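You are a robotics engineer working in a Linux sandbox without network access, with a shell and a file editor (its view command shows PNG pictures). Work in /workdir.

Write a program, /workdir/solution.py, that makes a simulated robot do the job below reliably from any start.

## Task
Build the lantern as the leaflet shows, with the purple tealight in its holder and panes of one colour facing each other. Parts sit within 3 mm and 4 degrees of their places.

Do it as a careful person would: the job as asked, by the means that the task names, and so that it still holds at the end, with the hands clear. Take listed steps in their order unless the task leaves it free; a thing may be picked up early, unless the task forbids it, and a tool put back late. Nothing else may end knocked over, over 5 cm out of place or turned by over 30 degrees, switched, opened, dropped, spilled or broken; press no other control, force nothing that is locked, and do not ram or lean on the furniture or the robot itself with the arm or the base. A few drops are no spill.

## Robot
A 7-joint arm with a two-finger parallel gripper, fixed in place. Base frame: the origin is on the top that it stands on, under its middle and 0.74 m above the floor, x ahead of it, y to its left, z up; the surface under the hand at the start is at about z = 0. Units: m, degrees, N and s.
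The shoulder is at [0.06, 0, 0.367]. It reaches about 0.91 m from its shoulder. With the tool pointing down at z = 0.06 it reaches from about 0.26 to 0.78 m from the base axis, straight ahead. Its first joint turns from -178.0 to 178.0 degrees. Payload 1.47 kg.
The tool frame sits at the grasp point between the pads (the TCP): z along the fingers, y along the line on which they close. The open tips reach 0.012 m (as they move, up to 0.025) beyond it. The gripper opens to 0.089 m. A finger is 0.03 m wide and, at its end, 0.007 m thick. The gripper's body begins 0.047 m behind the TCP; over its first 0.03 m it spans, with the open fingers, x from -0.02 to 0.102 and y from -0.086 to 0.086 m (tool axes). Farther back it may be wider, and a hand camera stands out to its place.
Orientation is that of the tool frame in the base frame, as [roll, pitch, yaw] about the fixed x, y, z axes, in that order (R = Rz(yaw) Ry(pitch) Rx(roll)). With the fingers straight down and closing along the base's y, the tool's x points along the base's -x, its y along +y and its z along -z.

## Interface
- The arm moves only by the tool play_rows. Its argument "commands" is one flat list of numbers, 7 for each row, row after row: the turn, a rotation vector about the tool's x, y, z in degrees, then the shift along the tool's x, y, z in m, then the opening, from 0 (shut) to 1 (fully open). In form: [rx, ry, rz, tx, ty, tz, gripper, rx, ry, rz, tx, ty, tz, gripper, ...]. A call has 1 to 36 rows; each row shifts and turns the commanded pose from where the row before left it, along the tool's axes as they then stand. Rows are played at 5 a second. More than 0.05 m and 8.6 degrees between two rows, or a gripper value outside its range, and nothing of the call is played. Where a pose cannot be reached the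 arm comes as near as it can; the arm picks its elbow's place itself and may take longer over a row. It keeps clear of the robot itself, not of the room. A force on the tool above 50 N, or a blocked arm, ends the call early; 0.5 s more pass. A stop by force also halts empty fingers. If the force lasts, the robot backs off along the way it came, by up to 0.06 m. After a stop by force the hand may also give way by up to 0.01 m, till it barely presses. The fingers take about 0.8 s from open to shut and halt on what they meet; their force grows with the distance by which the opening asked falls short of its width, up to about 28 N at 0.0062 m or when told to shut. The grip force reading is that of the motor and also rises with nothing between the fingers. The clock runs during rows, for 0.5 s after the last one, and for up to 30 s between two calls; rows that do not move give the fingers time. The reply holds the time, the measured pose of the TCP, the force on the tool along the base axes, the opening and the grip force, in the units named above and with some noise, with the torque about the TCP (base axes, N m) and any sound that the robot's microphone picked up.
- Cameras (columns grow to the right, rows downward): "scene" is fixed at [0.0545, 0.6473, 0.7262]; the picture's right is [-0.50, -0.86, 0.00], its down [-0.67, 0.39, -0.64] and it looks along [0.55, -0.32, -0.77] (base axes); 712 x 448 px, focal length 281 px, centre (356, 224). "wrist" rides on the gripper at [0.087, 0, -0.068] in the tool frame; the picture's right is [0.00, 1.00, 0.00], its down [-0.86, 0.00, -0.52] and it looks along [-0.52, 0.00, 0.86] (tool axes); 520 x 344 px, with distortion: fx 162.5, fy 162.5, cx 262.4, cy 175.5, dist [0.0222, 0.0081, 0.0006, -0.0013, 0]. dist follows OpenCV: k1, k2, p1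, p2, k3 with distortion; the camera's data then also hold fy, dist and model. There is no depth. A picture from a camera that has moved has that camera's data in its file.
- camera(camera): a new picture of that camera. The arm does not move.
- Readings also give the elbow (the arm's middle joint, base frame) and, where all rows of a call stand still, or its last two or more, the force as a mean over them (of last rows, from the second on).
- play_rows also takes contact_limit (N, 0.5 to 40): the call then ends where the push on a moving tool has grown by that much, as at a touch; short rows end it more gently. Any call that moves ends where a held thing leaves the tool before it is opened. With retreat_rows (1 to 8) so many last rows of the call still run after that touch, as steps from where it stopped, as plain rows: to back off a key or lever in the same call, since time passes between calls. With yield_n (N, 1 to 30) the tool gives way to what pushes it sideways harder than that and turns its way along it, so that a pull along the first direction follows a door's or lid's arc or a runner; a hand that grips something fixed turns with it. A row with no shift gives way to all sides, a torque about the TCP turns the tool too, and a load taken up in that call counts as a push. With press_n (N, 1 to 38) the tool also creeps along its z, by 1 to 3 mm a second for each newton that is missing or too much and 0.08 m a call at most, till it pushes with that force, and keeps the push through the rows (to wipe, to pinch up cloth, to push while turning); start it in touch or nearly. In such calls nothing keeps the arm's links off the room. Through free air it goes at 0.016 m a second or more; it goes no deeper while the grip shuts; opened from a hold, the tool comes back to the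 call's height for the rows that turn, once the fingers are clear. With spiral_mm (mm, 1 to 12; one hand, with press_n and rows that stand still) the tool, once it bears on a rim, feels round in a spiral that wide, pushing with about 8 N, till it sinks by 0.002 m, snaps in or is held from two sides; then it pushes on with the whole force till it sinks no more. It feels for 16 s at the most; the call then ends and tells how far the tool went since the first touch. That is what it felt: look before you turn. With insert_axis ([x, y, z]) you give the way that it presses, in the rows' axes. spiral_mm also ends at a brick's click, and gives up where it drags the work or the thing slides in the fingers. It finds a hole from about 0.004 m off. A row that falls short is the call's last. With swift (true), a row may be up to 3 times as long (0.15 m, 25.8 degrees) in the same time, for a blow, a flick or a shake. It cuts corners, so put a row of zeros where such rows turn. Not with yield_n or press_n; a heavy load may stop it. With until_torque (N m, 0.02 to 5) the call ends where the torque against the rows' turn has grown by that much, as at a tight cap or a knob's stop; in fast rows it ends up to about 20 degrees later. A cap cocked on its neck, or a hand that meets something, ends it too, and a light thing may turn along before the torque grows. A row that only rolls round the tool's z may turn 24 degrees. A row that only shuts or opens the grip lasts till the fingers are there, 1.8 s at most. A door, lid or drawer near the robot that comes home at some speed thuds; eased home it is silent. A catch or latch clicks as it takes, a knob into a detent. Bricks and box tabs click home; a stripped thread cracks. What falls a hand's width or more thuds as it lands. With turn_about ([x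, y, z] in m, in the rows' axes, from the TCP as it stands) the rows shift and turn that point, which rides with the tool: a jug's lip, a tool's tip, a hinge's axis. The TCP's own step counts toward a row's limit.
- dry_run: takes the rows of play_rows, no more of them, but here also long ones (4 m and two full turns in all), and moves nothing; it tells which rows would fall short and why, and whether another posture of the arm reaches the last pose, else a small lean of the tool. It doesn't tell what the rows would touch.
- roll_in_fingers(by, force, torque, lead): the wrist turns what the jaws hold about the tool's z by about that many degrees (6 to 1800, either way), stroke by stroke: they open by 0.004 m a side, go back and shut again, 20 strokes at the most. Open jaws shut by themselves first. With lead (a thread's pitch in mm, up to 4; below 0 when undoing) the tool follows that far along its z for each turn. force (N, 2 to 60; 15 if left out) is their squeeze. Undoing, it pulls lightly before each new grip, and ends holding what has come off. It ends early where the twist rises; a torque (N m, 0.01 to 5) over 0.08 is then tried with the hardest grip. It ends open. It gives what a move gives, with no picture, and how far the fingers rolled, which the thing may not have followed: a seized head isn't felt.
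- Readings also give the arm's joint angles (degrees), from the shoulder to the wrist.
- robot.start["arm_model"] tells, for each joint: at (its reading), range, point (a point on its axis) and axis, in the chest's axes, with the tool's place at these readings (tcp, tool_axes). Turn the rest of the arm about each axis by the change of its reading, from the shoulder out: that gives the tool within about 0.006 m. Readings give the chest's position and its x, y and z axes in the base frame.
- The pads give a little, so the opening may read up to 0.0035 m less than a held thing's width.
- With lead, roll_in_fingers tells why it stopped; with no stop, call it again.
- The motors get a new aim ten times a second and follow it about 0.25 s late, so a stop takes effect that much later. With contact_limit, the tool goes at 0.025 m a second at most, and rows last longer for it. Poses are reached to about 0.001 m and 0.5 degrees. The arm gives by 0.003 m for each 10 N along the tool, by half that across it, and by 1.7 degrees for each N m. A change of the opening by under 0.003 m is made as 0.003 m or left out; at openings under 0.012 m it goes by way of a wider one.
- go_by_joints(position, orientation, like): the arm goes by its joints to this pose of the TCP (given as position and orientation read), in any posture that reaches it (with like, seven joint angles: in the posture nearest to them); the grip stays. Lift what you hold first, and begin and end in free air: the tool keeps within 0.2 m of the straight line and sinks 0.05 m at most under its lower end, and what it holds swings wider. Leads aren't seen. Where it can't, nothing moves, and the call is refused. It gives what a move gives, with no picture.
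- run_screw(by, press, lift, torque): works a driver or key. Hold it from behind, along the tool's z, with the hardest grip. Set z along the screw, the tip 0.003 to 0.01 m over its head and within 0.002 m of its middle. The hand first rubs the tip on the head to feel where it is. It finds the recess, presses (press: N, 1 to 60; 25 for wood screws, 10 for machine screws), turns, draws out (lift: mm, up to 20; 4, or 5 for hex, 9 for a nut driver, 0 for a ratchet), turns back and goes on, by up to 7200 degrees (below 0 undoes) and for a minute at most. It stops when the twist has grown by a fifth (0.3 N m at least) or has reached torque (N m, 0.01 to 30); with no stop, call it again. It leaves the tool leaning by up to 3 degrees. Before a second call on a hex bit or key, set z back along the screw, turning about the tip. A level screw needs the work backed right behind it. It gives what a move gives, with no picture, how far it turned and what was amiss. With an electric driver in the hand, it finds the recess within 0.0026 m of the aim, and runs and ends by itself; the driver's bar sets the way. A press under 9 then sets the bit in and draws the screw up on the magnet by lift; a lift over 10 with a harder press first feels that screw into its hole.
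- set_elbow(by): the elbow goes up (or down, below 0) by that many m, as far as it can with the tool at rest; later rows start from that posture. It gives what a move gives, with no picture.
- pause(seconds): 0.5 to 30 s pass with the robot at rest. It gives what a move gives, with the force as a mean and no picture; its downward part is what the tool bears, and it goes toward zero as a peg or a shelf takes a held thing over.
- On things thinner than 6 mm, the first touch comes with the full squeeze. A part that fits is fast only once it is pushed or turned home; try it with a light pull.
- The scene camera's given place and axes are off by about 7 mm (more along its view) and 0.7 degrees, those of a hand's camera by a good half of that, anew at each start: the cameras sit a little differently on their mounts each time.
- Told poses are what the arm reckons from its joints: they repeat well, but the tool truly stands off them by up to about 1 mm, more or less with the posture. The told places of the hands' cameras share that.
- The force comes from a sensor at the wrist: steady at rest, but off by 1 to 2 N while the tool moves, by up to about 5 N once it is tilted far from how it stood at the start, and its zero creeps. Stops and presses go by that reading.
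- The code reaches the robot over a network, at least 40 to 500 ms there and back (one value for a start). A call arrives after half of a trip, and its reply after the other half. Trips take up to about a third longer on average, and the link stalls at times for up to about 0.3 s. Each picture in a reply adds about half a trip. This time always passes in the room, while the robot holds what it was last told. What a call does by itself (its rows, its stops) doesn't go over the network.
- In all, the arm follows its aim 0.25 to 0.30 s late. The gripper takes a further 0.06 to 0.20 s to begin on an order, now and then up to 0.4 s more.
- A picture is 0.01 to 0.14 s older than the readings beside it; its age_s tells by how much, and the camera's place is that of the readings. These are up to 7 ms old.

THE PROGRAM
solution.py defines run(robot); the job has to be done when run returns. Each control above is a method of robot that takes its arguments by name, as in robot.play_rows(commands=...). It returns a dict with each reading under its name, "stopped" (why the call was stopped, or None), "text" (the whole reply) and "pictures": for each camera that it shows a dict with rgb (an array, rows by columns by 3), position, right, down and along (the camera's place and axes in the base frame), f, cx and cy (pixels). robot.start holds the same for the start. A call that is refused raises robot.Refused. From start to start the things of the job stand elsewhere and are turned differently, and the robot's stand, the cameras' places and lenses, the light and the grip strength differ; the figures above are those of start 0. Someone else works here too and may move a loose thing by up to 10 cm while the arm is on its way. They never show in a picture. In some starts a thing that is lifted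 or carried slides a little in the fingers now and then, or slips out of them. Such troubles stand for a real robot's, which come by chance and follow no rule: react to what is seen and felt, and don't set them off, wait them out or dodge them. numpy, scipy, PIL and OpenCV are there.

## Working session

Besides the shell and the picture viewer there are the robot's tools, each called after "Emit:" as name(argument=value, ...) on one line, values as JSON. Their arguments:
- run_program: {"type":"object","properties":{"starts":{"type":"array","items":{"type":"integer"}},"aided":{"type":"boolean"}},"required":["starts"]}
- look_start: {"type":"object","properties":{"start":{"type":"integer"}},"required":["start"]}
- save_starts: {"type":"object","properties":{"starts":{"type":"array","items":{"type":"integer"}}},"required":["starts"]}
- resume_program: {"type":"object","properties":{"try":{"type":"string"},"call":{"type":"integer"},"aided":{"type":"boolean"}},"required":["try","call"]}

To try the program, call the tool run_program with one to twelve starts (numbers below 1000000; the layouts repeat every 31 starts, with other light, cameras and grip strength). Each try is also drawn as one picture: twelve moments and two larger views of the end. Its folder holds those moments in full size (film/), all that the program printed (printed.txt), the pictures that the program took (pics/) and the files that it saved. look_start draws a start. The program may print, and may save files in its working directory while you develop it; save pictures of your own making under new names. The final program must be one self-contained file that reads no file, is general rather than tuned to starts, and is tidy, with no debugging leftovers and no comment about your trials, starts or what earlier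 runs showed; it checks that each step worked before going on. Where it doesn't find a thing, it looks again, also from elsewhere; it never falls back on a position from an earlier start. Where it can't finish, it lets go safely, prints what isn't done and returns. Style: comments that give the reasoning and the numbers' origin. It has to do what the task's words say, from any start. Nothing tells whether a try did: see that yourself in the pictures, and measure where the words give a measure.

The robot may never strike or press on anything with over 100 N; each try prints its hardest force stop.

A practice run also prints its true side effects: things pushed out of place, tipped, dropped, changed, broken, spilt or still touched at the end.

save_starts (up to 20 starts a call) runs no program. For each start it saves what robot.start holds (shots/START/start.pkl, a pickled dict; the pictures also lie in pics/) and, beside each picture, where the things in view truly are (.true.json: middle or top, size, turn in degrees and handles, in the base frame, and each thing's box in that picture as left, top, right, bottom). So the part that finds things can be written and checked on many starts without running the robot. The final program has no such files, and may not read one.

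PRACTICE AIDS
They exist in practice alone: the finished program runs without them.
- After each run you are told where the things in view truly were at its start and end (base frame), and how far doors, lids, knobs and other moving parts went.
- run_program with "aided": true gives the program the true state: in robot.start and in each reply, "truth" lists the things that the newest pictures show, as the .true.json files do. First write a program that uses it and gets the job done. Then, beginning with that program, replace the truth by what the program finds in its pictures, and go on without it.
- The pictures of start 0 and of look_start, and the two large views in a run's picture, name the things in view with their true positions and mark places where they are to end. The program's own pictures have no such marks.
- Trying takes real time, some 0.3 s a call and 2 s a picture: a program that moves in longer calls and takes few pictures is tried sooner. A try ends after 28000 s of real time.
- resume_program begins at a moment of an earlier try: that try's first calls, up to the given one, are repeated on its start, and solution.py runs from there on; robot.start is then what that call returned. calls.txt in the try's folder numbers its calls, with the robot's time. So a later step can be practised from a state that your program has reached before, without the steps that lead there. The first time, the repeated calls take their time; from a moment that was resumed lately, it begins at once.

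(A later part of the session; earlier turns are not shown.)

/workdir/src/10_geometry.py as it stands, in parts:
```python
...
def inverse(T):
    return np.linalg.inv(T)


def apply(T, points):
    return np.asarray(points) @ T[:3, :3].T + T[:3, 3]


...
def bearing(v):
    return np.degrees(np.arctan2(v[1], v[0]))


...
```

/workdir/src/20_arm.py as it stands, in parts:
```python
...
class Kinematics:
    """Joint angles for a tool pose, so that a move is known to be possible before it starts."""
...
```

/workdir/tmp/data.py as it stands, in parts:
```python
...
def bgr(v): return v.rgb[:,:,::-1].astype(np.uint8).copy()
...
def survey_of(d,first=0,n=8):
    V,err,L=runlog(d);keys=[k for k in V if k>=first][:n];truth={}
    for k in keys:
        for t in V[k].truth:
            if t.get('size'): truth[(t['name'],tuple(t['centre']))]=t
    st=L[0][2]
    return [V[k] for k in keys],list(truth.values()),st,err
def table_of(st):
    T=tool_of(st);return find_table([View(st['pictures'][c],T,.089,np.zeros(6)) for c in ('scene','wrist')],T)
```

```bash
cd /workdir && cat old/70_job_draft.py; for f in aid rec data fake d1 p_survey; do echo "#### $f"; cat tmp/$f.py; done
```

```text
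# --------------------------------------------------------------------------
# The job
# --------------------------------------------------------------------------

def seats():
    """The leaflet's steps: each part, and the places in the base's frame that are open to it."""
    corners = [turn(z=a) @ shift(CORNER, CORNER, 0.010) for a in QUARTERS]
    sides = [turn(z=a) @ shift(0, CORNER, 0.026) for a in QUARTERS]
    return [(HOLDER, [shift(z=0.022)]), (TEALIGHT, [shift(z=0.028)]), (POST, corners),
            (ORANGE, sides[::2]), (GREEN, sides[1::2]), (FRAME, [shift(z=0.131)]),
            (CAP, [shift(z=0.1355)])]


class Job(Cell):

    @property
    def base(self):
        return self.built[0]

    def calibrate(self):
        views = self.look_round(self.base, (-135, -45, 45, 135))
        self.base.pose, share = fit(BASE, self.base.pose, views, [0.01, 0.01, 0.0002, 0.05, 0.05, 5],
                                    self.screens(self.base), (10, 6, 4, 3, 2, 1.5, 1.5),
                                    mount_spread=[0.003, 0.003, 0.007, 0.4, 0.4, 0.4])
        note("calibrated", self.mount_error[:3] * 1000, self.mount_error[3:], share)

    def inspect(self, part):
        sides = (-120, 0, 120) if part.kind in (HOLDER, TEALIGHT, CAP) else (-60, 60)
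        views, screens = self.look_round(part, sides), self.screens(part)
        guesses = [part.pose]
        if part.kind in (HOLDER, TEALIGHT, CAP):
            guesses += [part.pose @ shift(z=part.kind.middle) @ turn(*18 * unit(a)) @ shift(z=-part.kind.middle) for a in range(0, 360, 60)]
        spread = [0.005] * 3 + ([20, 20, 1] if len(guesses) > 1 else [3, 3, 5])
        part.pose, share = max((fit(part.kind, g, views, spread, screens, (5, 4, 3, 2, 1.5)) for g in guesses), key=lambda f: f[1])
        sure = 1
        if part.kind is POST:
            part.pose, sure = face_grooves(part.pose, views, screens)
        note("inspected", part.kind.name, part.middle * 1000, lean(part.pose), share, sure, len(views))
        return views

    def best_seat(self, kind, grip, places):
        obstacles = self.obstacles()
        raised = shift(z=0.002)
        options = [(self.strain(raised @ self.base.pose @ place @ turn(z=a) @ grip, kind.width + 0.008, obstacles), i, a)
                   for i, place in enumerate(places) for a in kind.alike]
        return min(options)

    def best_grip(self, part, places):
        kind, obstacles = part.kind, self.obstacles(part)
        options = []
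        for cost, grip in kind.grips():
            T = part.pose @ grip
            cost += abs(T[2, 1]) * 6
            options.append((cost + self.strain(T, kind.width + 2 * kind.spare, obstacles), grip))
        options.sort(key=lambda option: option[0])
        best, tried = (np.inf, None), 0
        for cost, grip in options:
            if cost >= best[0] or tried == 8:
                break
            total = cost + self.best_seat(kind, grip, places)[0]
            tried += total < np.inf
            if total < best[0]:
                best = total, grip
        if best[1] is None:
            raise Trouble(f"there is no way to grip the {kind.name}")
        note("grip cost", best[0], "lean", 180 - lean(best[1]))
        return best[1]

    def pick(self, part, places):
        kind, arm = part.kind, self.arm
        views = self.inspect(part)
        grip = self.best_grip(part, places)
        back = shift(z=-(kind.height - (grip @ shift(z=fingertip(kind.width)))[2, 3] + 0.025))
        arm.grip(kind.width + 2 * kind.spare)
        if not self.travel(part.pose @ grip @ back):
            raise Trouble(f"there is no clear way to the {kind.name}")
        view = self.picture()
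        P, share = fit(kind, part.pose, [view], [0.002] * 3 + [2] * 3, self.screens(part))
        note("above", (inverse(part.pose) @ P @ shift(z=kind.height))[:3, 3] * 1000 - (0, 0, kind.height * 1000), share)
        T = part.pose @ grip
        stopped = arm.line(T, step=0.003, contact_limit=6)
        if stopped:
            raise Trouble(f"the fingers met something at the {kind.name}: {stopped}")
        arm.settle(T)
        error = inverse(T) @ arm.pose
        self.picture()
        arm.grip(0)
        note("gripped", arm.gap * 1000, error[:3, 3] * 1000, rotvec(error), arm.reading["force"], arm.reading["gripper_force"])
        self.loose.remove(part)
        self.held, self.grip = part, grip @ shift(x=error[0, 3], z=error[2, 3]) @ turn(y=rotvec(error)[1])
        self.check(arm.line(shift(z=0.022 if kind is FRAME else 0.035) @ arm.aim, step=0.004))
        self.in_hand(self.picture())

    def in_hand(self, view):
        kind = self.held.kind
        guess = view.tool @ inverse(self.grip)
        P, share = fit(kind, guess, [view], [0.003, 0.001, 0.003, 0.5, 3, 0.5], self.screens(), pivot=view.tool @ shift(z=0.015))
        d = inverse(view.tool) @ P @ inverse(guess) @ view.tool
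        note("in hand: bottom off", (inverse(view.tool) @ P)[:3, 3] * 1000 - inverse(self.grip)[:3, 3] * 1000, rotvec(d), share)

    def refit_base(self, views):
        P, share = fit(BASE, self.base.pose, views, [0.01, 0.01, 0.0001, 0.02, 0.02, 5], self.screens(self.base) + (list(views[0].tool @ inverse(self.grip) @ self.held.kind.boxes) if self.held else []))
        step = P @ inverse(self.base.pose)
        note("base moved", (P - self.base.pose)[:3, 3] * 1000, rotvec(step)[2], share)
        for part in self.built:
            part.pose = step @ part.pose

    def mouth(self, kind, place):
        """The part's pose where it begins to enter its seat, on the parts as they now stand."""
        seat = self.base.pose @ place
        if kind in (TEALIGHT, CAP):
            seat[:2, 3] = self.built[-1].pose[:2, 3]
        elif kind is FRAME or isinstance(kind, Pane):
            posts = [inverse(seat) @ p.pose for p in self.built if p.kind is POST]
            posts = [T for T in posts if kind is FRAME or abs(T[1, 3]) < 0.02]
            feet, tops = (np.array([apply(T, (0, 0, z)) for T in posts]) @ (1, 1j, 0) for z in (0, POST.height))
            note("tops", (tops - feet).real * 1000, (tops - feet).imag * 1000)
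            middle = tops.mean()
            seat = seat @ shift(middle.real, middle.imag) @ turn(z=np.angle(np.vdot(feet, tops - middle), deg=True))
        return shift(z=kind.entry) @ seat

    def place(self, places):
        part, kind, arm = self.held, self.held.kind, self.arm
        cost, index, angle = self.best_seat(kind, self.grip, places)
        place = places[index] @ turn(z=angle)
        if not self.travel(shift(z=kind.entry + 0.025) @ self.base.pose @ place @ self.grip):
            raise Trouble(f"there is no clear way to the {kind.name}'s place")
        view = self.picture()
        self.in_hand(view)
        self.refit_base([view])
        mouth, foot = self.mouth(kind, place), inverse(self.grip)[:3, 3]
        seat = shift(z=-kind.entry) @ mouth if kind in (TEALIGHT, CAP) else self.base.pose @ place
        for dx, dy in ((0, 0), (1, 0), (-1, 0), (0, 1), (0, -1), (2, 0), (-2, 0), (0, 2), (0, -2), (3, 0), (-3, 0)):
            aside = shift(*(dx * np.cross(arm.aim[:3, 1], (0, 0, -1)) + dy * arm.aim[:3, 1]) * MM * (1, 1, 0))
            T = aside @ mouth @ self.grip
            stopped = arm.line(shift(z=0.004) @ T, step=0.003, contact_limit=5)
            if not stopped:
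                arm.settle(shift(z=0.004) @ T, foot)
                stopped = arm.line(shift(z=-0.005) @ T, step=0.001, contact_limit=4)
            depth = (mouth - arm.pose @ inverse(self.grip))[2, 3]
            note("try", dx, dy, bool(stopped), "depth", depth * 1000, arm.reading["wrist_torque"])
            if not stopped or depth > 0.0025:
                break
            self.picture()
            self.move(shift(z=0.004) @ arm.aim)
        else:
            raise Trouble(f"the {kind.name} does not go in")
        T = aside @ seat @ self.grip
        if not stopped and kind.entry > 0.012:
            stopped = arm.line(shift(z=0.004) @ T, step=0.003, contact_limit=8)
        if not stopped:
            stopped = arm.line(shift(z=-0.008) @ T, step=0.001, contact_limit=5)
        height = (arm.pose @ inverse(self.grip) - seat)[2, 3]
        note("inserted", bool(stopped), "off", (arm.pose @ inverse(self.grip) - seat)[:3, 3] * 1000, arm.reading["force"])
        if height > 0.012:
            raise Trouble(f"the {kind.name} sticks")
        arm.grip(kind.width + 0.01)
        part.pose, self.held = seat, None
        self.built.append(part)
        self.move(shift(z=0.05) @ arm.aim)
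        places.pop(index)
        if kind is not POST or not places:
            self.verify(part)

    def verify(self, part):
        views = self.look_round(part if part.kind in (HOLDER, TEALIGHT) else Part(LANTERN, self.base.pose), (-50, 50))
        self.refit_base(views)
        for p in self.built[1:]:
            if p.kind is POST and part.kind not in (FRAME, CAP):
                p.pose, share = fit(POST, p.pose, views, [0.0001, 0.0001, 0.0001, 2, 2, 1], self.screens(p), (8, 5, 3, 2, 1.5), pivot=p.pose @ shift(z=0.008))
                note("  post", (apply(inverse(self.base.pose) @ p.pose, (0, 0, 0.13))) * 1000, share)
            elif p is part:
                p.pose, share = fit(p.kind, p.pose, views, [0.002] * 3 + [2] * 3, self.screens(p), (4, 3, 2, 1.5))
                L = inverse(self.base.pose) @ p.pose
                note("  is", p.kind.name, L[:3, 3] * 1000, "top", apply(L, (0, 0, p.kind.height)) * 1000, wrap(bearing(L[:3, 0]), 90), share)

    def straighten(self):
        for _ in range(3):
            done = True
            for post in [p for p in self.built if p.kind is POST]:
                corner = np.sign((inverse(self.base.pose) @ post.pose)[:2, 3])
                upright = self.base.pose @ shift(*corner * CORNER, 0.01)
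                off = apply(inverse(upright) @ post.pose, (0, 0, 0.13))[:2]
                for axis in np.flatnonzero(np.abs(off) > 0.0015):
                    done = False
                    options = [upright @ shift(z=0.124) @ hand_down(90 - 90 * axis + a) @ shift(z=-fingertip(0.016)) for a in (0, 180)]
                    T = min(options, key=lambda T: self.strain(shift(z=0.003) @ T, 0.036, self.obstacles(post)))
                    self.arm.grip(0.036)
                    self.travel(shift(z=0.025) @ T)
                    stopped = self.arm.line(T, step=0.002, contact_limit=5)
                    self.arm.settle(T)
                    self.arm.grip(0.0165)
                    note("pinched", off * 1000, axis, stopped, self.arm.gap * 1000, self.arm.reading["force"])
                    self.arm.grip(0.03)
                    self.move(shift(z=0.03) @ T)
            if done:
                return
            self.verify(self.built[-1])

    def build(self):
        self.survey()
        self.calibrate()
        for kind, places in seats():
            if kind is FRAME:
                self.straighten()
            while places:
                parts = [p for p in self.loose if p.kind is kind]
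                part = min(parts, key=lambda p: np.linalg.norm(p.middle - self.base.middle))
                self.pick(part, places)
                self.place(places)
        self.move(shift(z=0.05) @ self.arm.aim)
#### aid

NOTES=[]
def note(*a):
    f=lambda v: ('%.2f'%v if isinstance(v,float) else '['+' '.join('%.1f'%x for x in np.ravel(v))+']' if isinstance(v,(np.ndarray,list)) else str(v))
    NOTES.append('%d '%(len(REC.log)-1)+' '.join(f(v) for v in a))
KINDS={'lantern base':BASE,'candle holder':HOLDER,'purple tealight':TEALIGHT,'corner post':POST,'top frame':FRAME,'chimney cap':CAP,'orange pane':ORANGE,'green pane':GREEN}
def survey(self):
    K=self.kinematics;truth={}
    self.move(shift(z=0.36-self.arm.aim[2,3])@self.arm.aim)
    for az in ((-60,0,60) if self.arm.pose[1,3]<0 else (60,0,-60)):
        T=shift(*(K.shoulder*[1,1,0]+0.45*unit(az)+[0,0,0.36]))@hand_down(az,20)
        self.arm.swing(T,K.solve(T));self.picture()
        for t in REC.log[-1][2]['truth']+REC.start['truth']:
            if 'size' in t: truth[(t['name'],tuple(np.round(t['centre'],2)))]=t
    for t in truth.values():
        P=shift(*t['centre'])@turn(z=t['yaw'])
        if t['name']=='lantern leaflet':
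            self.fixtures.append(P@shift(0,-0.0965,-0.133)@turn(x=-28)@box((-.21,.21),(-.005,.03),(0,.30)))
        elif t['name'] in KINDS:
            k=KINDS[t['name']];p=Part(k,P@shift(z=-k.height/2))
            (self.built if k is BASE else self.loose).append(p)
            if k is POST: self.fixtures+=[p.pose@box((-.016,.016),(-.016,.016),(-.01,.014))]
            if isinstance(k,Pane): self.fixtures+=[p.pose@box((-.047,.047),(-.009,.009),(-.01,.018))]
Job.survey=survey
def run(robot):
    global REC
    import traceback
    REC=Recorder(robot)
    try: Job(REC).build()
    except Exception as e:
        note(traceback.format_exc()[-700:] if not isinstance(e,Trouble) else e);print(NOTES[-1])
    finally:
        REC.save();open('notes.txt','w').write('\n'.join(NOTES)+'\n')
#### rec


class Recorder:
    def __init__(s, robot):
        s._r = robot; s.start = robot.start; s.Refused = robot.Refused; s.log = [("start", {}, robot.start)]
    def __getattr__(s, name):
        def call(**kw):
            try: r = getattr(s._r, name)(**kw)
            except s.Refused as e:
                s.log.append((name, kw, str(e))); raise
            s.log.append((name, kw, r)); return r
        return call
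    def save(s):
        import pickle
        pickle.dump(s.log, open("log.pkl", "wb"))
#### data
import sys;sys.path.insert(0,'/workdir/tmp')
import pickle,glob,os
def load_src(*names):
    g={}
    fs=sorted(glob.glob('/workdir/src/*.py'))
    for f in fs: exec(compile(open(f).read(),f,'exec'),g)
    return g
globals().update(load_src())
from show import sheet
np.set_printoptions(precision=2,suppress=True,linewidth=170)
def tool_of(r):
    T=shift(*r['position']);T[:3,:3]=Rotation.from_euler('xyz',r['orientation'],degrees=True).as_matrix();return T
def dataset(d):
    L=pickle.load(open(d+'/log.pkl','rb'));tags=dict((i,t) for t,i in L[-1][1]);truth=L[-1][2]
    err=np.zeros(6);V={}
    for i,(n,kw,r) in enumerate(L[:-1]):
        if 'position' in r: last=r
        if i in tags: V.setdefault(tags[i],[]).append(View(r['pictures']['wrist'],tool_of(last),last['finger_gap'],err))
    return V,truth,err,L
DS=sorted(glob.glob('/workdir/runs/008_*')+glob.glob('/workdir/runs/009_*'),key=lambda s:int(s.split('start')[1]))
def bgr(v): return v.rgb[:,:,::-1].astype(np.uint8).copy()
KIND={'lantern base':BASE,'candle holder':HOLDER,'purple tealight':TEALIGHT,'corner post':POST,'top frame':FRAME,'chimney cap':CAP,'orange pane':ORANGE,'green pane':GREEN}
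def tpose(t):
    k=KIND[t['name']];return shift(*t['centre'])@turn(z=t['yaw'])@shift(z=-k.height/2)
def tboxes(truth,skip=None): return [tpose(t)@b for t in truth if t['name'] in KIND and t is not skip and 'pane' not in t['name'] for b in KIND[t['name']].boxes]
def calib(V,truth):
    t=[t for t in truth if t['name']=='lantern base'][0]
    return fit(BASE,tpose(t),V['base'],[.01,.01,.0002,.05,.05,5],tboxes(truth,t),(10,6,4,3,2,1.5,1.5),None,[.003,.003,.007]+[.4]*3)
def crop(v,k,T,half=40,z=4,draw=True,others=()):
    c=v.project(apply(T,[0,0,k.height/2]));M=np.array([[z,0,z*(half-c[0])],[0,z,z*(half-c[1])]],float)
    im=cv2.warpAffine(bgr(v),M,(int(2*half*z),)*2,flags=cv2.INTER_CUBIC)
    if draw:
        rows=k.edges(apply(inverse(T),v.eye));rows=rows[v.sees(apply(T,rows[:,:3]),others)]
        for p in v.project(apply(T,rows[:,:3])): cv2.circle(im,tuple(np.round((M@[*p,1])*16).astype(int)),16,(255,255,0),-1,cv2.LINE_AA,4)
    return im
def runlog(d,err=None):
    """views by call number, with the truth of each"""
    L=pickle.load(open(d+'/log.pkl','rb'));err=np.zeros(6) if err is None else err;V={}
    for i,(n,kw,r) in enumerate(L):
        if isinstance(r,str): continue
        if 'position' in r: last=r
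        if n=='camera' and 'wrist' in r['pictures']:
            V[i]=View(r['pictures']['wrist'],tool_of(last),last['finger_gap'],err);V[i].truth=r.get('truth',[]);V[i].joints=np.array(last['joint angles'])
    return V,err,L
def named(v,n): return [t for t in v.truth if t['name'].endswith(n)]
def surveys():
    out=[]
    for d in sorted(glob.glob('/workdir/runs/00[89]_*')+glob.glob('/workdir/runs/01[12]_*')):
        L=pickle.load(open(d+'/log.pkl','rb'));err=np.zeros(6);vs=[];truth={}
        for n,kw,r in L:
            if not isinstance(r,dict): continue
            if 'position' in r: last=r
            if n=='camera':
                vs.append(View(r['pictures']['wrist'],tool_of(last),last['finger_gap'],err))
            for t in r.get('truth',[]):
                if 'size' in t: truth[(t['name'],tuple(t['centre']))]=t
            if len(vs)==3: break
        out.append((os.path.basename(d),vs,list(truth.values())))
    return out
def survey_of(d,first=0,n=8):
    V,err,L=runlog(d);keys=[k for k in V if k>=first][:n];truth={}
    for k in keys:
        for t in V[k].truth:
            if t.get('size'): truth[(t['name'],tuple(t['centre']))]=t
    st=L[0][2]
    return [V[k] for k in keys],list(truth.values()),st,err
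def table_of(st):
    T=tool_of(st);return find_table([View(st['pictures'][c],T,.089,np.zeros(6)) for c in ('scene','wrist')],T)
#### fake
from data import *
class Fake:
    """kinematic stand-in, for checking plans offline"""
    class Refused(Exception): pass
    def __init__(s,st): s.start=st;s.r=dict(st);s.K=Kinematics(st);s.T=tool_of(st);s.n=0;s.r['stopped']=None;s.r['text']=''
    def _set(s,T,j=None):
        s.T=T;j=s.K.solve(T) if j is None else j;s.n+=1
        s.r=dict(s.r,position=T[:3,3].tolist(),orientation=Rotation.from_matrix(T[:3,:3]).as_euler('xyz',degrees=True).tolist())
        if j is not None: s.r['joint angles']=list(j)
        return s.r
    def set_elbow(s,by): return s._set(s.T)
    def play_rows(s,commands,**k):
        T=s.T
        for r in np.reshape(commands,(-1,7)): T=T@shift(*r[3:6])@turn(*r[:3])
        s.r=dict(s.r,finger_gap=r[6]*.089);return s._set(T)
    def go_by_joints(s,position,orientation,like): return s._set(tool_of(dict(position=position,orientation=orientation)),like)
    def camera(s,camera): return s.start
#### d1
from data import *
import time
def test(d,first=0):
    vs,tr,st,err=survey_of(d,first);tb=table_of(st);t0=time.time()
    vol=Volume(vs,tb,['paper','slate','pine'],PEDESTAL)
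    def show(k,known):
        n=k.count;ps=vol.find(k,n,known);o=''
        for i,p in enumerate(ps[:n+1]):
            ds=[np.linalg.norm(p.middle-t['centre'])*1e3 for t in tr if KIND.get(t['name']) is k] or [np.linalg.norm((p.middle-t['centre'])[:2])*1e3 for t in tr if k.name in t['name']] or [-1]
            o+=(' |' if i==n else '')+' %.2f/%.0f'%(p.rating,min(ds))+('L%d'%lean(p.pose) if lean(p.pose)>12 else '')
        print(k.name[:4]+o,end='; ');return ps[:n]
    print(d[5:],end=' ')
    known=show(BASE,[])
    known[0].pose,_=fit(BASE,known[0].pose,vs,BASE.spread,PEDESTAL,(6,4,3,2,1.5,1.5),None,[.003,.003,.007]+[.4]*3)
    known+=show(LEAFLET,known)
    known+=show(BOARD,known)
    vol=Volume(vs,tb,['brass','purple','walnut','copper','orange','green'],[*PEDESTAL,*known[1].boxes])
    for k in (HOLDER,TEALIGHT,CAP,FRAME,POST,ORANGE,GREEN): known+=show(k,known)
    print(round(time.time()-t0,1))
if __name__=='__main__':
    for d in sorted(glob.glob(sys.argv[1]))[int(sys.argv[2])::2]: test(d)
#### p_survey

def run(robot):
    REC=Recorder(robot)
    try:
        c=Cell(REC);c.arm.stand_up()
        print(len(c.look_over_table()))
    finally: REC.save()
```

View /workdir/start0/pics/000_scene.png

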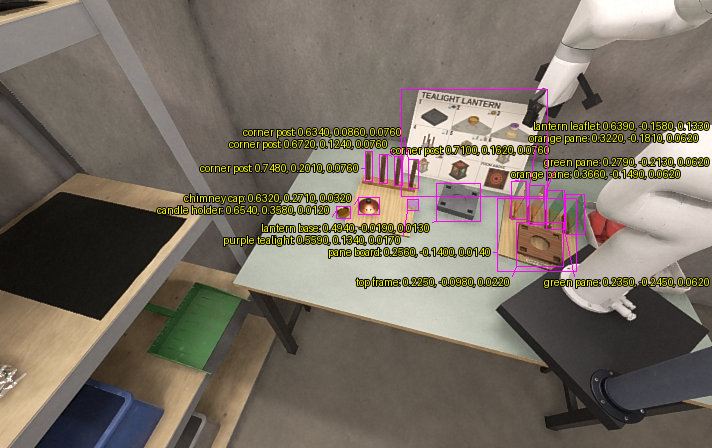

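```bash
cd /workdir && ls runs/012_start4 runs/012_start4/film; cat runs/012_start4/notes.txt | cut -c1-170; cat tmp/show.py; cat tmp/o1.txt tmp/o2.txt
```

```text
runs/012_start4:
calls.txt
film
film.png
log.pkl
notes.txt
pics
printed.txt
solution.py

runs/012_start4/film:
00_0s.png
01_38s.png
02_64s.png
03_100s.png
04_132s.png
05_186s.png
06_233s.png
07_323s.png
08_400s.png
09_556s.png
10_649s.png
11_753s.png
19 calibrated [-1.5 0.5 10.6] [0.2 0.2 -0.5] 0.93
25 inspected holder [425.7 -190.2 16.0] 22.06 0.73 1 3
25 grip cost 0.92 lean 0.00
30 above [-0.8 1.1 -1.2] 0.90
35 gripped 45.20 [-0.4 -0.1 0.2] [0.2 0.0 0.1] [-0.2 0.0 -0.1] 23.00
37 in hand: bottom off [-2.0 -0.5 1.4] [0.1 -0.8 0.0] 0.85
42 in hand: bottom off [-1.1 -1.0 0.8] [0.1 0.1 -0.0] 0.82
42 base moved [0.2 -0.2 0.0] 0.02 0.81
44 try 0 0 True depth 2.41 [-0.0 -0.0 0.0]
48 try 1 0 True depth 2.51 [0.0 0.0 -0.0]
48 inserted True off [0.5 -0.4 1.5] [-0.3 0.0 -0.2]
59 base moved [-0.4 0.3 -0.0] -0.03 0.90
59   is holder [0.2 0.8 22.6] top [0.3 1.0 36.6] -45.00 0.71
68 inspected tealight [525.2 -325.1 16.7] 0.79 0.93 1 3
68 grip cost 5.07 lean 10.00
72 above [-0.4 -0.5 -0.7] 1.00
75 gripped 36.80 [-0.1 0.2 -0.4] [-0.1 -0.0 0.1] [0.2 -0.1 0.1] 23.50
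77 in hand: bottom off [-0.1 0.0 0.4] [0.0 0.1 -0.0] 0.81
81 in hand: bottom off [-0.6 -0.5 0.3] [0.0 0.6 -0.0] 0.53
81 base moved [0.3 0.1 0.0] 0.06 0.96
86 try 0 0 False depth 5.53 [-0.0 -0.0 0.0]
87 inserted True off [0.3 -0.6 1.0] [-0.3 0.0 0.2]
98 base moved [-0.2 0.0 0.0] -0.07 0.90
98   is tealight [0.7 1.3 28.0] top [0.5 1.2 43.0] 45.00 0.97
107 inspected post [459.4 -386.8 76.2] 0.34 0.92 0.19 2
107 grip cost 0.47 lean 0.00
111 above [0.3 -0.3 -0.6] 0.86
114 gripped 16.00 [-0.1 0.2 0.2] [-0.1 -0.1 0.0] [-0.1 -0.2 0.1] 22.70
116 in hand: bottom off [0.1 -0.2 1.3] [0.1 1.2 -0.0] 0.90
120 in hand: bottom off [0.1 -0.4 0.5] [0.0 0.5 -0.0] 0.89
120 base moved [0.2 0.2 0.0] -0.05 0.99
123 try 0 0 False depth 4.55 [0.1 0.0 0.0]
125 inserted True off [0.1 -0.4 0.4] [-0.3 -0.3 0.5]
133 inspected post [513.3 -387.1 75.3] 0.35 0.73 0.25 2
133 grip cost 0.45 lean 0.00
137 above [1.0 0.3 -0.6] 0.94
141 gripped 16.40 [0.2 -0.1 0.0] [-0.1 -0.1 -0.1] [-0.1 -0.3 0.3] 22.80
143 in hand: bottom off [0.5 -1.1 0.6] [0.4 1.5 -0.0] 0.91
148 in hand: bottom off [0.8 -0.7 0.1] [0.4 1.4 -0.0] 0.84
148 base moved [0.4 -0.8 0.0] 0.00 0.98
150 try 0 0 False depth 4.64 [0.0 0.1 0.0]
152 inserted True off [-0.2 -0.1 -0.9] [-0.6 -0.4 0.4]
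162 inspected post [566.8 -387.1 75.4] 0.38 0.85 0.21 2
162 grip cost 0.42 lean 0.00
166 above [0.2 -0.5 -0.7] 0.90
169 gripped 16.40 [0.1 -0.1 0.4] [0.2 -0.2 -0.1] [-0.6 -0.4 0.1] 22.90
171 in hand: bottom off [0.3 -0.4 1.0] [0.2 1.2 0.0] 0.85
175 in hand: bottom off [0.5 -0.5 0.2] [0.1 1.0 0.0] 0.86
175 base moved [-1.0 0.7 -0.0] 0.06 0.92
177 try 0 0 False depth 5.45 [0.0 -0.1 0.0]
179 inserted True off [0.0 -0.3 -0.4] [-0.1 -0.7 0.6]
189 inspected post [620.9 -387.3 76.6] 0.16 0.80 0.20 2
189 grip cost 2.38 lean 0.00
194 above [0.1 -0.7 -0.9] 0.99
197 gripped 16.00 [-0.3 -0.1 0.1] [0.0 -0.3 0.0] [-0.2 -0.7 0.1] 22.50
199 in hand: bottom off [0.5 0.2 0.9] [-0.0 0.6 0.0] 0.81
204 in hand: bottom off [0.3 -0.2 1.2] [0.0 0.9 0.0] 0.91
204 base moved [0.7 -1.1 0.0] -0.06 1.00
214 try 0 0 False depth 5.61 [0.1 -0.1 0.0]
216 inserted True off [-0.1 -0.2 0.5] [-0.4 -0.2 0.2]
223 base moved [-0.3 0.8 -0.0] 0.08 0.90
223   post [46.5 -45.9 140.0] 0.87
223   post [-45.8 -45.9 140.0] 0.92
223   post [46.4 45.5 140.0] 0.81
223   post [-45.8 46.5 140.0] 0.92
230 inspected orange pane [97.5 -384.4 61.0] 2.12 0.70 1 2
230 grip cost 2.17 lean 0.00
233 above [0.2 -0.5 -0.5] 0.46
242 gripped 2.90 [0.1 -0.3 -0.3] [-0.3 -0.1 -0.0] [-0.7 -0.4 0.0] 20.00
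244 in hand: bottom off [0.3 -0.6 -0.1] [0.2 0.0 -0.0] 0.42
247 in hand: bottom off [-0.5 0.0 0.1] [0.2 -0.6 -0.0] 0.45
247 base moved [0.1 0.5 -0.0] 0.02 0.78
247 tops [0.5 0.2] [0.1 0.1]
251 try 0 0 False depth 4.61 [0.1 0.0 0.0]
253 inserted True off [-0.1 -0.4 -0.8] [0.0 -0.1 0.6]
260 base moved [0.0 -0.5 -0.0] -0.15 0.90
260   post [46.4 -45.8 140.0] 0.81
260   post [-45.4 -46.4 140.0] 0.82
260   post [45.8 46.4 140.0] 0.80
260   post [-45.8 46.5 140.0] 0.96
260   is orange pane [0.2 -47.0 26.7] top [-0.2 -45.3 131.7] 0.32 0.59
267 inspected orange pane [43.8 -383.8 61.4] 1.57 0.75 1 2
267 grip cost 2.19 lean 0.00
270 above [-0.3 -0.5 0.2] 0.46
276 gripped 3.20 [-0.2 -0.0 0.1] [0.1 0.0 0.1] [-1.3 -0.6 0.0] 19.90
278 in hand: bottom off [4.6 -0.6 0.7] [0.0 1.5 0.0] 0.52
281 in hand: bottom off [0.5 -0.1 -1.7] [0.1 0.3 -0.3] 0.41
281 base moved [0.2 -0.6 -0.0] 0.16 0.82
281 tops [-0.3 0.3] [0.4 0.5]
291 try 0 0 False depth 5.19 [0.1 0.1 -0.0]
293 inserted True off [0.3 -0.2 -0.4] [0.4 -0.3 0.2]
300 base moved [-0.6 0.8 0.0] -0.06 0.91
300   post [46.8 -45.6 140.0] 0.85
300   post [-45.2 -46.2 140.0] 0.83
300   post [47.2 46.2 140.0] 0.73
300   post [-45.2 46.3 140.0] 0.96
300   is orange pane [0.2 44.5 26.1] top [-0.2 46.1 131.0] 0.42 0.46
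304 inspected green pane [-9.4 -384.3 60.5] 0.92 0.79 1 2
304 grip cost 2.23 lean 0.00
307 above [0.3 0.3 0.4] 0.60
315 gripped 3.20 [-0.2 0.1 0.3] [0.2 0.0 0.1] [-1.1 -0.6 0.0] 20.10
317 in hand: bottom off [4.2 -0.9 0.7] [0.0 1.5 0.1] 0.71
320 in hand: bottom off [-2.2 -0.0 0.4] [-0.1 -1.3 0.1] 0.19
320 base moved [0.8 0.3 0.0] -0.05 0.84
320 tops [-0.1 0.2] [-0.8 -0.9]
326 try 0 0 False depth 4.89 [0.1 0.0 0.0]
328 inserted True off [-0.0 -1.6 -1.1] [-0.1 -0.2 0.6]
335 base moved [-0.6 -0.3 -0.0] 0.03 0.89
335   post [46.6 -46.0 140.0] 0.83
335   post [-45.9 -46.5 140.0] 0.80
335   post [47.1 45.8 140.0] 0.65
335   post [-45.5 46.4 140.0] 0.78
335   is green pane [-46.6 0.2 26.1] top [-45.1 -0.2 131.1] 0.08 0.68
343 inspected green pane [-61.5 -384.1 62.1] 2.06 0.78 1 2
343 grip cost 1.44 lean 0.00
348 above [0.6 -0.4 -0.7] 0.73
359 gripped 3.20 [-0.4 0.3 -0.0] [0.1 -0.1 -0.1] [-0.3 -0.7 0.1] 20.10
361 in hand: bottom off [4.7 -1.2 0.0] [0.4 2.0 0.2] 0.59
364 in hand: bottom off [-0.8 -0.3 0.5] [-0.1 -1.0 -0.0] 0.29
364 base moved [0.5 -0.1 0.0] 0.24 0.90
364 tops [-0.0 -0.2] [-0.7 -1.1]
368 try 0 0 False depth 5.50 [0.1 0.0 0.0]
370 inserted True off [0.1 -0.5 0.3] [0.2 0.0 0.4]
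377 base moved [-0.6 0.1 -0.0] -0.16 0.88
377   post [46.9 -45.8 140.0] 0.57
377   post [-45.9 -46.3 140.0] 0.82
377   post [47.1 45.7 140.0] 0.51
377   post [-45.4 46.4 140.0] 0.82
377   is green pane [46.1 0.2 25.3] top [46.6 -0.2 130.3] 0.38 0.37
382 inspected top frame [16.6 -259.9 21.7] 0.13 0.90 1 2
382 grip cost 0.10 lean 0.00
386 above [0.0 -0.4 0.2] 0.73
389 gripped 37.20 [0.2 -0.2 -0.4] [0.2 -0.0 0.0] [-0.1 -0.6 0.7] 22.80
391 in hand: bottom off [-0.0 -0.3 0.5] [0.6 0.3 0.2] 0.69
394 in hand: bottom off [-0.1 -0.6 -0.1] [0.1 -0.1 0.2] 0.60
394 base moved [0.2 -0.5 -0.0] 0.23 0.61
394 tops [-0.2 0.3 0.4 -0.2] [0.9 0.1 1.1 0.7]
396 try 0 0 False depth 4.72 [0.1 0.1 0.0]
397 inserted True off [0.0 -1.5 0.5] [0.1 -0.3 0.1]
405 base moved [-0.2 -0.3 -0.0] -0.36 0.78
405   is top frame [1.2 0.1 131.0] top [1.2 0.0 142.0] 0.10 0.79
416 inspected cap [642.4 -284.4 32.6] 1.00 0.68 1 3
416 grip cost 0.02 lean 0.00
421 above [-0.0 -0.2 -0.6] 0.79
424 gripped 19.20 [-0.3 -0.1 -0.5] [-0.1 0.0 0.3] [0.4 -0.6 0.0] 22.70
426 in hand: bottom off [-1.6 -0.1 1.8] [0.0 -2.3 0.0] 0.70
430 in hand: bottom off [-1.2 -0.7 0.6] [0.1 -2.8 0.0] 0.62
430 base moved [0.0 0.0 0.0] -0.00 0.00
432 try 0 0 False depth 4.54 [0.1 0.1 0.0]
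433 inserted True off [0.3 -0.3 0.7] [0.4 -0.6 0.1]
441 base moved [-0.6 0.7 0.0] 0.22 0.79
441   is cap [1.7 0.1 136.2] top [2.5 0.4 181.2] -30.00 0.67
import sys,cv2,numpy as np,pickle
def sheet(ims,cols,out,scale=1):
    ims=[cv2.resize(i,None,fx=scale,fy=scale,interpolation=cv2.INTER_CUBIC) for i in ims]
    h=max(i.shape[0] for i in ims);w=max(i.shape[1] for i in ims)
    ims=[np.pad(i,((0,h-i.shape[0]),(0,w-i.shape[1]),(0,0))) for i in ims]
    while len(ims)%cols: ims.append(np.zeros_like(ims[0]))
    cv2.imwrite(out,np.vstack([np.hstack(ims[i:i+cols]) for i in range(0,len(ims),cols)]))
017_start12 base 0.25/1 | 0.01/101; leaf 0.18/24 | 0.04/9; boar 0.23/1 0.10/29 | 0.05/98; hold 0.38/1 | 0.03/508L85; teal 0.38/0L21 | 0.16/24L96; cap 0.19/1 | 0.03/109; top  0.20/0 | 0.05/73; post 0.34/1 0.26/1 0.25/1 0.21/1 | 0.10/501L60; oran 0.21/1 0.20/2 | 0.07/23L28; gree 0.28/1 0.26/2 | 0.10/18L31; 23.3
017_start32 base 0.15/4 | 0.01/634; leaf 0.20/23 | 0.03/74; boar 0.21/2 0.03/26 | 0.03/24; hold 0.39/3 | 0.04/579L84; teal 0.63/3; cap 0.19/2 | 0.03/660L16; top  0.20/0 | 0.04/77; post 0.35/1 0.26/2 0.25/3 0.20/2 | 0.14/554L85; oran 0.17/1 0.14/1 | 0.05/30L33; gree 0.23/2 0.22/1 | 0.11/22; 23.7
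017_start36 base 0.20/4 | 0.03/293; leaf 0.12/25 | 0.03/496; boar 0.10/28 0.07/29 | 0.03/46; hold 0.26/2 | 0.03/522L81; teal 0.53/2; cap 0.16/3 | 0.06/39; top  0.24/1 | 0.06/84; post 0.25/1 0.23/1 0.22/1 0.18/1 | 0.15/428L58; oran 0.17/1 0.16/2 | 0.09/26L49; gree 0.28/1 0.23/8 | 0.16/22L27; 21.6
017_start38 base 0.14/3 | 0.01/681; leaf 0.16/24 | 0.03/66; boar 0.11/29 0.07/62 | 0.05/28; hold 0.26/1 | 0.02/532L85; teal 0.63/2 | 0.23/19L83; cap 0.13/2 | 0.03/56; top  0.18/1 | 0.03/85; post 0.26/2 0.22/2 0.21/2 0.19/2 | 0.10/473L59; oran 0.19/1 0.14/1 | 0.05/29; gree 0.23/2 0.17/1 | 0.13/1003L53; 23.4
017_start31 base 0.12/5 | 0.01/760; leaf 0.18/23 | 0.05/15; boar 0.17/1 0.03/46 | 0.02/67; hold 0.43/2L15 | 0.02/673L83; teal 0.62/1 | 0.00/674L92; cap 0.18/1; top  0.20/2; post 0.33/0 0.27/1 0.25/0 0.22/1 | 0.12/506L64; oran 0.20/2 0.19/1 | 0.07/22L28; gree 0.26/1 0.25/2 | 0.09/29; 22.9
017_start33 base 0.17/5 | 0.00/664; leaf 0.17/25 | 0.04/13; boar 0.19/1 0.07/21 | 0.03/25; hold 0.50/1 | 0.02/428L99; teal 0.45/2L21 | 0.17/18L76; cap 0.18/5 | 0.03/271; top  0.21/1 | 0.04/84; post 0.26/1 0.23/2 0.22/2 0.21/1 | 0.11/493L59; oran 0.22/2 0.17/2 | 0.06/33L57; gree 0.23/2 0.19/1 | 0.11/26; 22.6
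017_start37 base 0.20/3 | 0.02/84; leaf 0.14/25; boar 0.21/2 0.21/2 | 0.03/38; hold 0.19/1L16 | 0.02/552L86; teal 0.61/1 | 0.23/15L72; cap 0.20/1 | 0.05/594; top  0.18/1 | 0.05/83; post 0.28/1 0.24/1 0.23/1 0.21/1 | 0.18/480L61; oran 0.17/2 0.17/2 | 0.06/23L28; gree 0.20/2 0.20/2 | 0.10/45; 24.0
017_start42 base 0.21/1 | 0.02/796; leaf 0.18/25 | 0.05/71; boar 0.22/2 0.02/43 | 0.02/52; hold 0.55/1 | 0.02/592L85; teal 0.63/1 | 0.22/14L86; cap 0.17/2 | 0.04/61; top  0.21/1 | 0.05/77; post 0.27/2 0.25/2 0.23/139L61 0.20/2 | 0.18/495L60; oran 0.24/3 0.22/3 | 0.08/22L60; gree 0.30/2 0.26/2 | 0.13/965L57; 22.6
```

```bash
cd /workdir && cat > tmp/v1.py <<'E'
from data import *
vs,tr,st,err=survey_of('/workdir/runs/017_start42')
ims=[bgr(v) for v in vs]
cv2.imwrite('/workdir/tmp/a.png',np.vstack([np.hstack(ims[0:3]),np.hstack(ims[3:6]),np.hstack(ims[6:8]+[ims[0]*0])]))
for t in tr: print({k:v for k,v in t.items() if k!='box'})
E
python tmp/v1.py
```

```text
{'name': 'lantern base', 'centre': [0.335, -0.363, 0.013], 'size': [0.126, 0.126, 0.026], 'yaw': 6.0, 'tilt': 0, 'foot_top_z': [0.0, 0.026]}
{'name': 'corner post', 'centre': [0.729, -0.383, 0.076], 'size': [0.016, 0.016, 0.13], 'yaw': 3.0, 'tilt': 0, 'foot_top_z': [0.011, 0.141]}
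{'name': 'orange pane', 'centre': [0.206, -0.328, 0.062], 'size': [0.084, 0.003, 0.105], 'yaw': -88.0, 'tilt': 2, 'foot_top_z': [0.009, 0.114]}
{'name': 'corner post', 'centre': [0.675, -0.386, 0.076], 'size': [0.016, 0.016, 0.13], 'yaw': 93.0, 'tilt': 0, 'foot_top_z': [0.011, 0.141]}
{'name': 'green pane', 'centre': [0.098, -0.332, 0.062], 'size': [0.084, 0.003, 0.105], 'yaw': -88.0, 'tilt': 2, 'foot_top_z': [0.009, 0.114]}
{'name': 'corner post', 'centre': [0.621, -0.389, 0.076], 'size': [0.016, 0.016, 0.13], 'yaw': 3.0, 'tilt': 0, 'foot_top_z': [0.011, 0.141]}
{'name': 'orange pane', 'centre': [0.152, -0.33, 0.062], 'size': [0.084, 0.003, 0.105], 'yaw': -88.0, 'tilt': 2, 'foot_top_z': [0.009, 0.114]}
{'name': 'corner post', 'centre': [0.567, -0.392, 0.076], 'size': [0.016, 0.016, 0.13], 'yaw': 93.0, 'tilt': 0, 'foot_top_z': [0.011, 0.141]}
{'name': 'green pane', 'centre': [0.044, -0.334, 0.062], 'size': [0.084, 0.003, 0.105], 'yaw': -88.0, 'tilt': 2, 'foot_top_z': [0.009, 0.114]}
{'name': 'candle holder', 'centre': [0.671, -0.205, 0.016], 'size': [0.046, 0.046, 0.014], 'yaw': 157.0, 'tilt': 0, 'foot_top_z': [0.009, 0.023]}
{'name': 'purple tealight', 'centre': [0.543, -0.327, 0.017], 'size': [0.038, 0.038, 0.015], 'yaw': -120.0, 'tilt': 0, 'foot_top_z': [0.009, 0.024]}
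{'name': 'top frame', 'centre': [0.118, -0.207, 0.022], 'size': [0.124, 0.124, 0.011], 'yaw': -178.0, 'tilt': 0, 'foot_top_z': [0.016, 0.027]}
{'name': 'chimney cap', 'centre': [0.686, -0.293, 0.032], 'size': [0.076, 0.076, 0.045], 'yaw': 10.0, 'tilt': 0, 'foot_top_z': [0.009, 0.054]}
{'name': 'plastic tray', 'centre': [-0.12, -0.3, 0.018], 'size': [0.205, 0.3, 0.036], 'yaw': -180.0, 'tilt': 0, 'foot_top_z': [0.0, 0.036]}
{'name': 'wax board', 'centre': [0.12, -0.55, 0.745], 'size': [0.22, 0.26, 0.009], 'yaw': -180.0, 'tilt': 0, 'foot_top_z': [0.74, 0.749]}
{'name': 'lantern leaflet', 'centre': [0.382, -0.548, 0.133], 'size': [0.42, 0.193, 0.265], 'yaw': -180.0, 'tilt': 0, 'foot_top_z': [0.0, 0.265]}
{'name': 'pane board', 'centre': [0.12, -0.259, 0.014], 'size': [0.22, 0.26, 0.027], 'yaw': -178.0, 'tilt': 0, 'foot_top_z': [0.0, 0.027]}
{'name': 'post board', 'centre': [0.643, -0.296, 0.013], 'size': [0.22, 0.26, 0.025], 'yaw': -177.0, 'tilt': 0, 'foot_top_z': [0.0, 0.025]}
```

View /workdir/tmp/a.png

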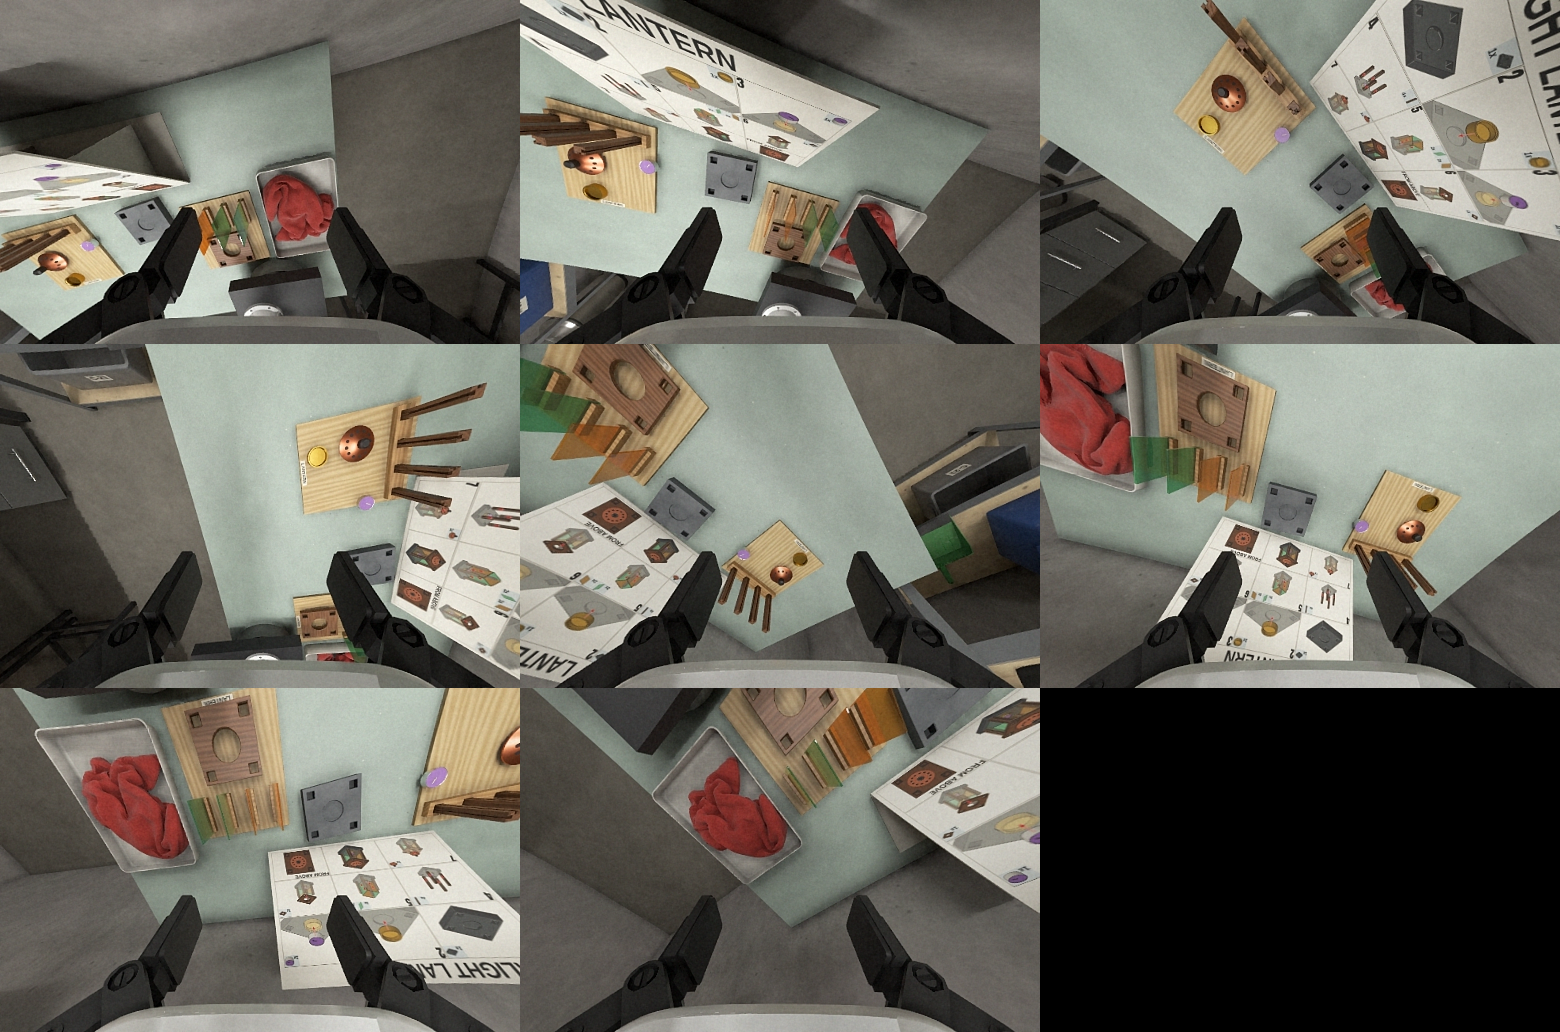

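```bash
cd /workdir && cat > tmp/v2.py <<'E'
from data import *
st=pickle.load(open('/workdir/runs/017_start42/log.pkl','rb'))[0][2]
m=st['arm_model']
for k in m: print(k,np.round(np.array(m[k]),3).tolist() if not isinstance(m[k],str) else m[k])
K=Kinematics(st);T=K.tool
print(apply(inverse(T),K.points).round(3).tolist())
print(table_of(st)[:2,3], bearing(table_of(st)[:3,0]))
print(st.keys())
E
python tmp/v2.py; for d in runs/012_start[0-35-6] runs/013*; do echo $d; tail -n 3 $d/notes.txt | cut -c1-220; done
```

```text
at [-85.48, -17.46, 5.8, 134.1, 2.01, 63.34, 99.2]
range [[-175.0, 175.0], [-116.0, 118.0], [-175.0, 175.0], [-3.0, 181.0], [-175.0, 175.0], [-95.0, 178.0], [-175.0, 175.0]]
point [[0.06, 0.0, 0.0], [0.06, 0.0, 0.0], [0.053, 0.088, 0.28], [0.062, 0.038, 0.295], [0.119, -0.298, 0.21], [0.119, -0.298, 0.21], [0.131, -0.372, 0.113]]
axis [[0.0, 0.0, 1.0], [0.997, 0.079, 0.0], [-0.024, 0.299, 0.954], [0.984, 0.174, -0.03], [0.142, -0.882, -0.45], [0.987, 0.159, 0.001], [0.001, 0.001, -1.0]]
runs/012_start0
19 calibrated [-0.6 1.3 7.8] [0.1 -0.0 0.1] 0.83
26 inspected holder [654.1 358.7 12.6] 14.70 0.83 1 3
26 there is no way to grip the holder
runs/012_start1
39 gripped 46.00 [0.3 -0.2 -0.0] [-0.1 0.1 -0.1] [-0.3 -0.2 0.0] 27.90
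41 in hand: bottom off [0.6 1.3 0.6] [-0.1 0.3 -0.0] 0.64
43 the arm stopped on its way: the held thing left the tool; the commanded pose is now the measured one
runs/012_start2
56   is holder [0.5 0.2 22.7] top [0.4 0.4 36.6] -30.00 0.66
67 inspected tealight [519.5 -433.5 13.8] 21.47 0.94 1 3
67 there is no way to grip the tealight
runs/012_start3
130 try 3 0 True depth 0.10 [-0.0 0.0 0.0]
136 try -3 0 True depth -3.00 [0.0 -0.1 0.0]
138 the holder does not go in
runs/012_start5
209 try -1 0 True depth 2.91 [-0.1 -0.1 0.0]
209 inserted True off [-0.2 0.2 13.1] [-0.1 -0.8 -0.3]
209 the post sticks
runs/012_start6
139 gripped 16.00 [-0.2 -0.1 0.1] [-0.1 -0.1 -0.2] [0.1 -0.1 0.2] 24.00
141 in hand: bottom off [-2.4 -0.9 0.1] [0.4 -0.2 -0.0] 0.82
143 the arm stopped on its way: the held thing left the tool; the commanded pose is now the measured one
runs/013_start6Traceback (most recent call last):
    return bound(*args, **kwds)
numpy._core._exceptions._UFuncOutputCastingError: Cannot cast ufunc 'multiply' output from dtype('float64') to dtype('bool') with casting rule 'same_kind'

During handling of the above exception, another exception occurred:

Traceback (most recent call last):
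  File "/workdir/tmp/v2.py", line 4, in <module>
    for k in m: print(k,np.round(np.array(m[k]),3).tolist() if not isinstance(m[k],str) else m[k])
                        ~~~~~~~~^^^^^^^^^^^^^^^^^^
numpy._core._exceptions._UFuncOutputCastingError: Cannot cast ufunc 'multiply' output from dtype('float64') to dtype('bool') with casting rule 'same_kind'
tail: cannot open 'runs/013_start6/notes.txt' for reading: No such file or directory
```

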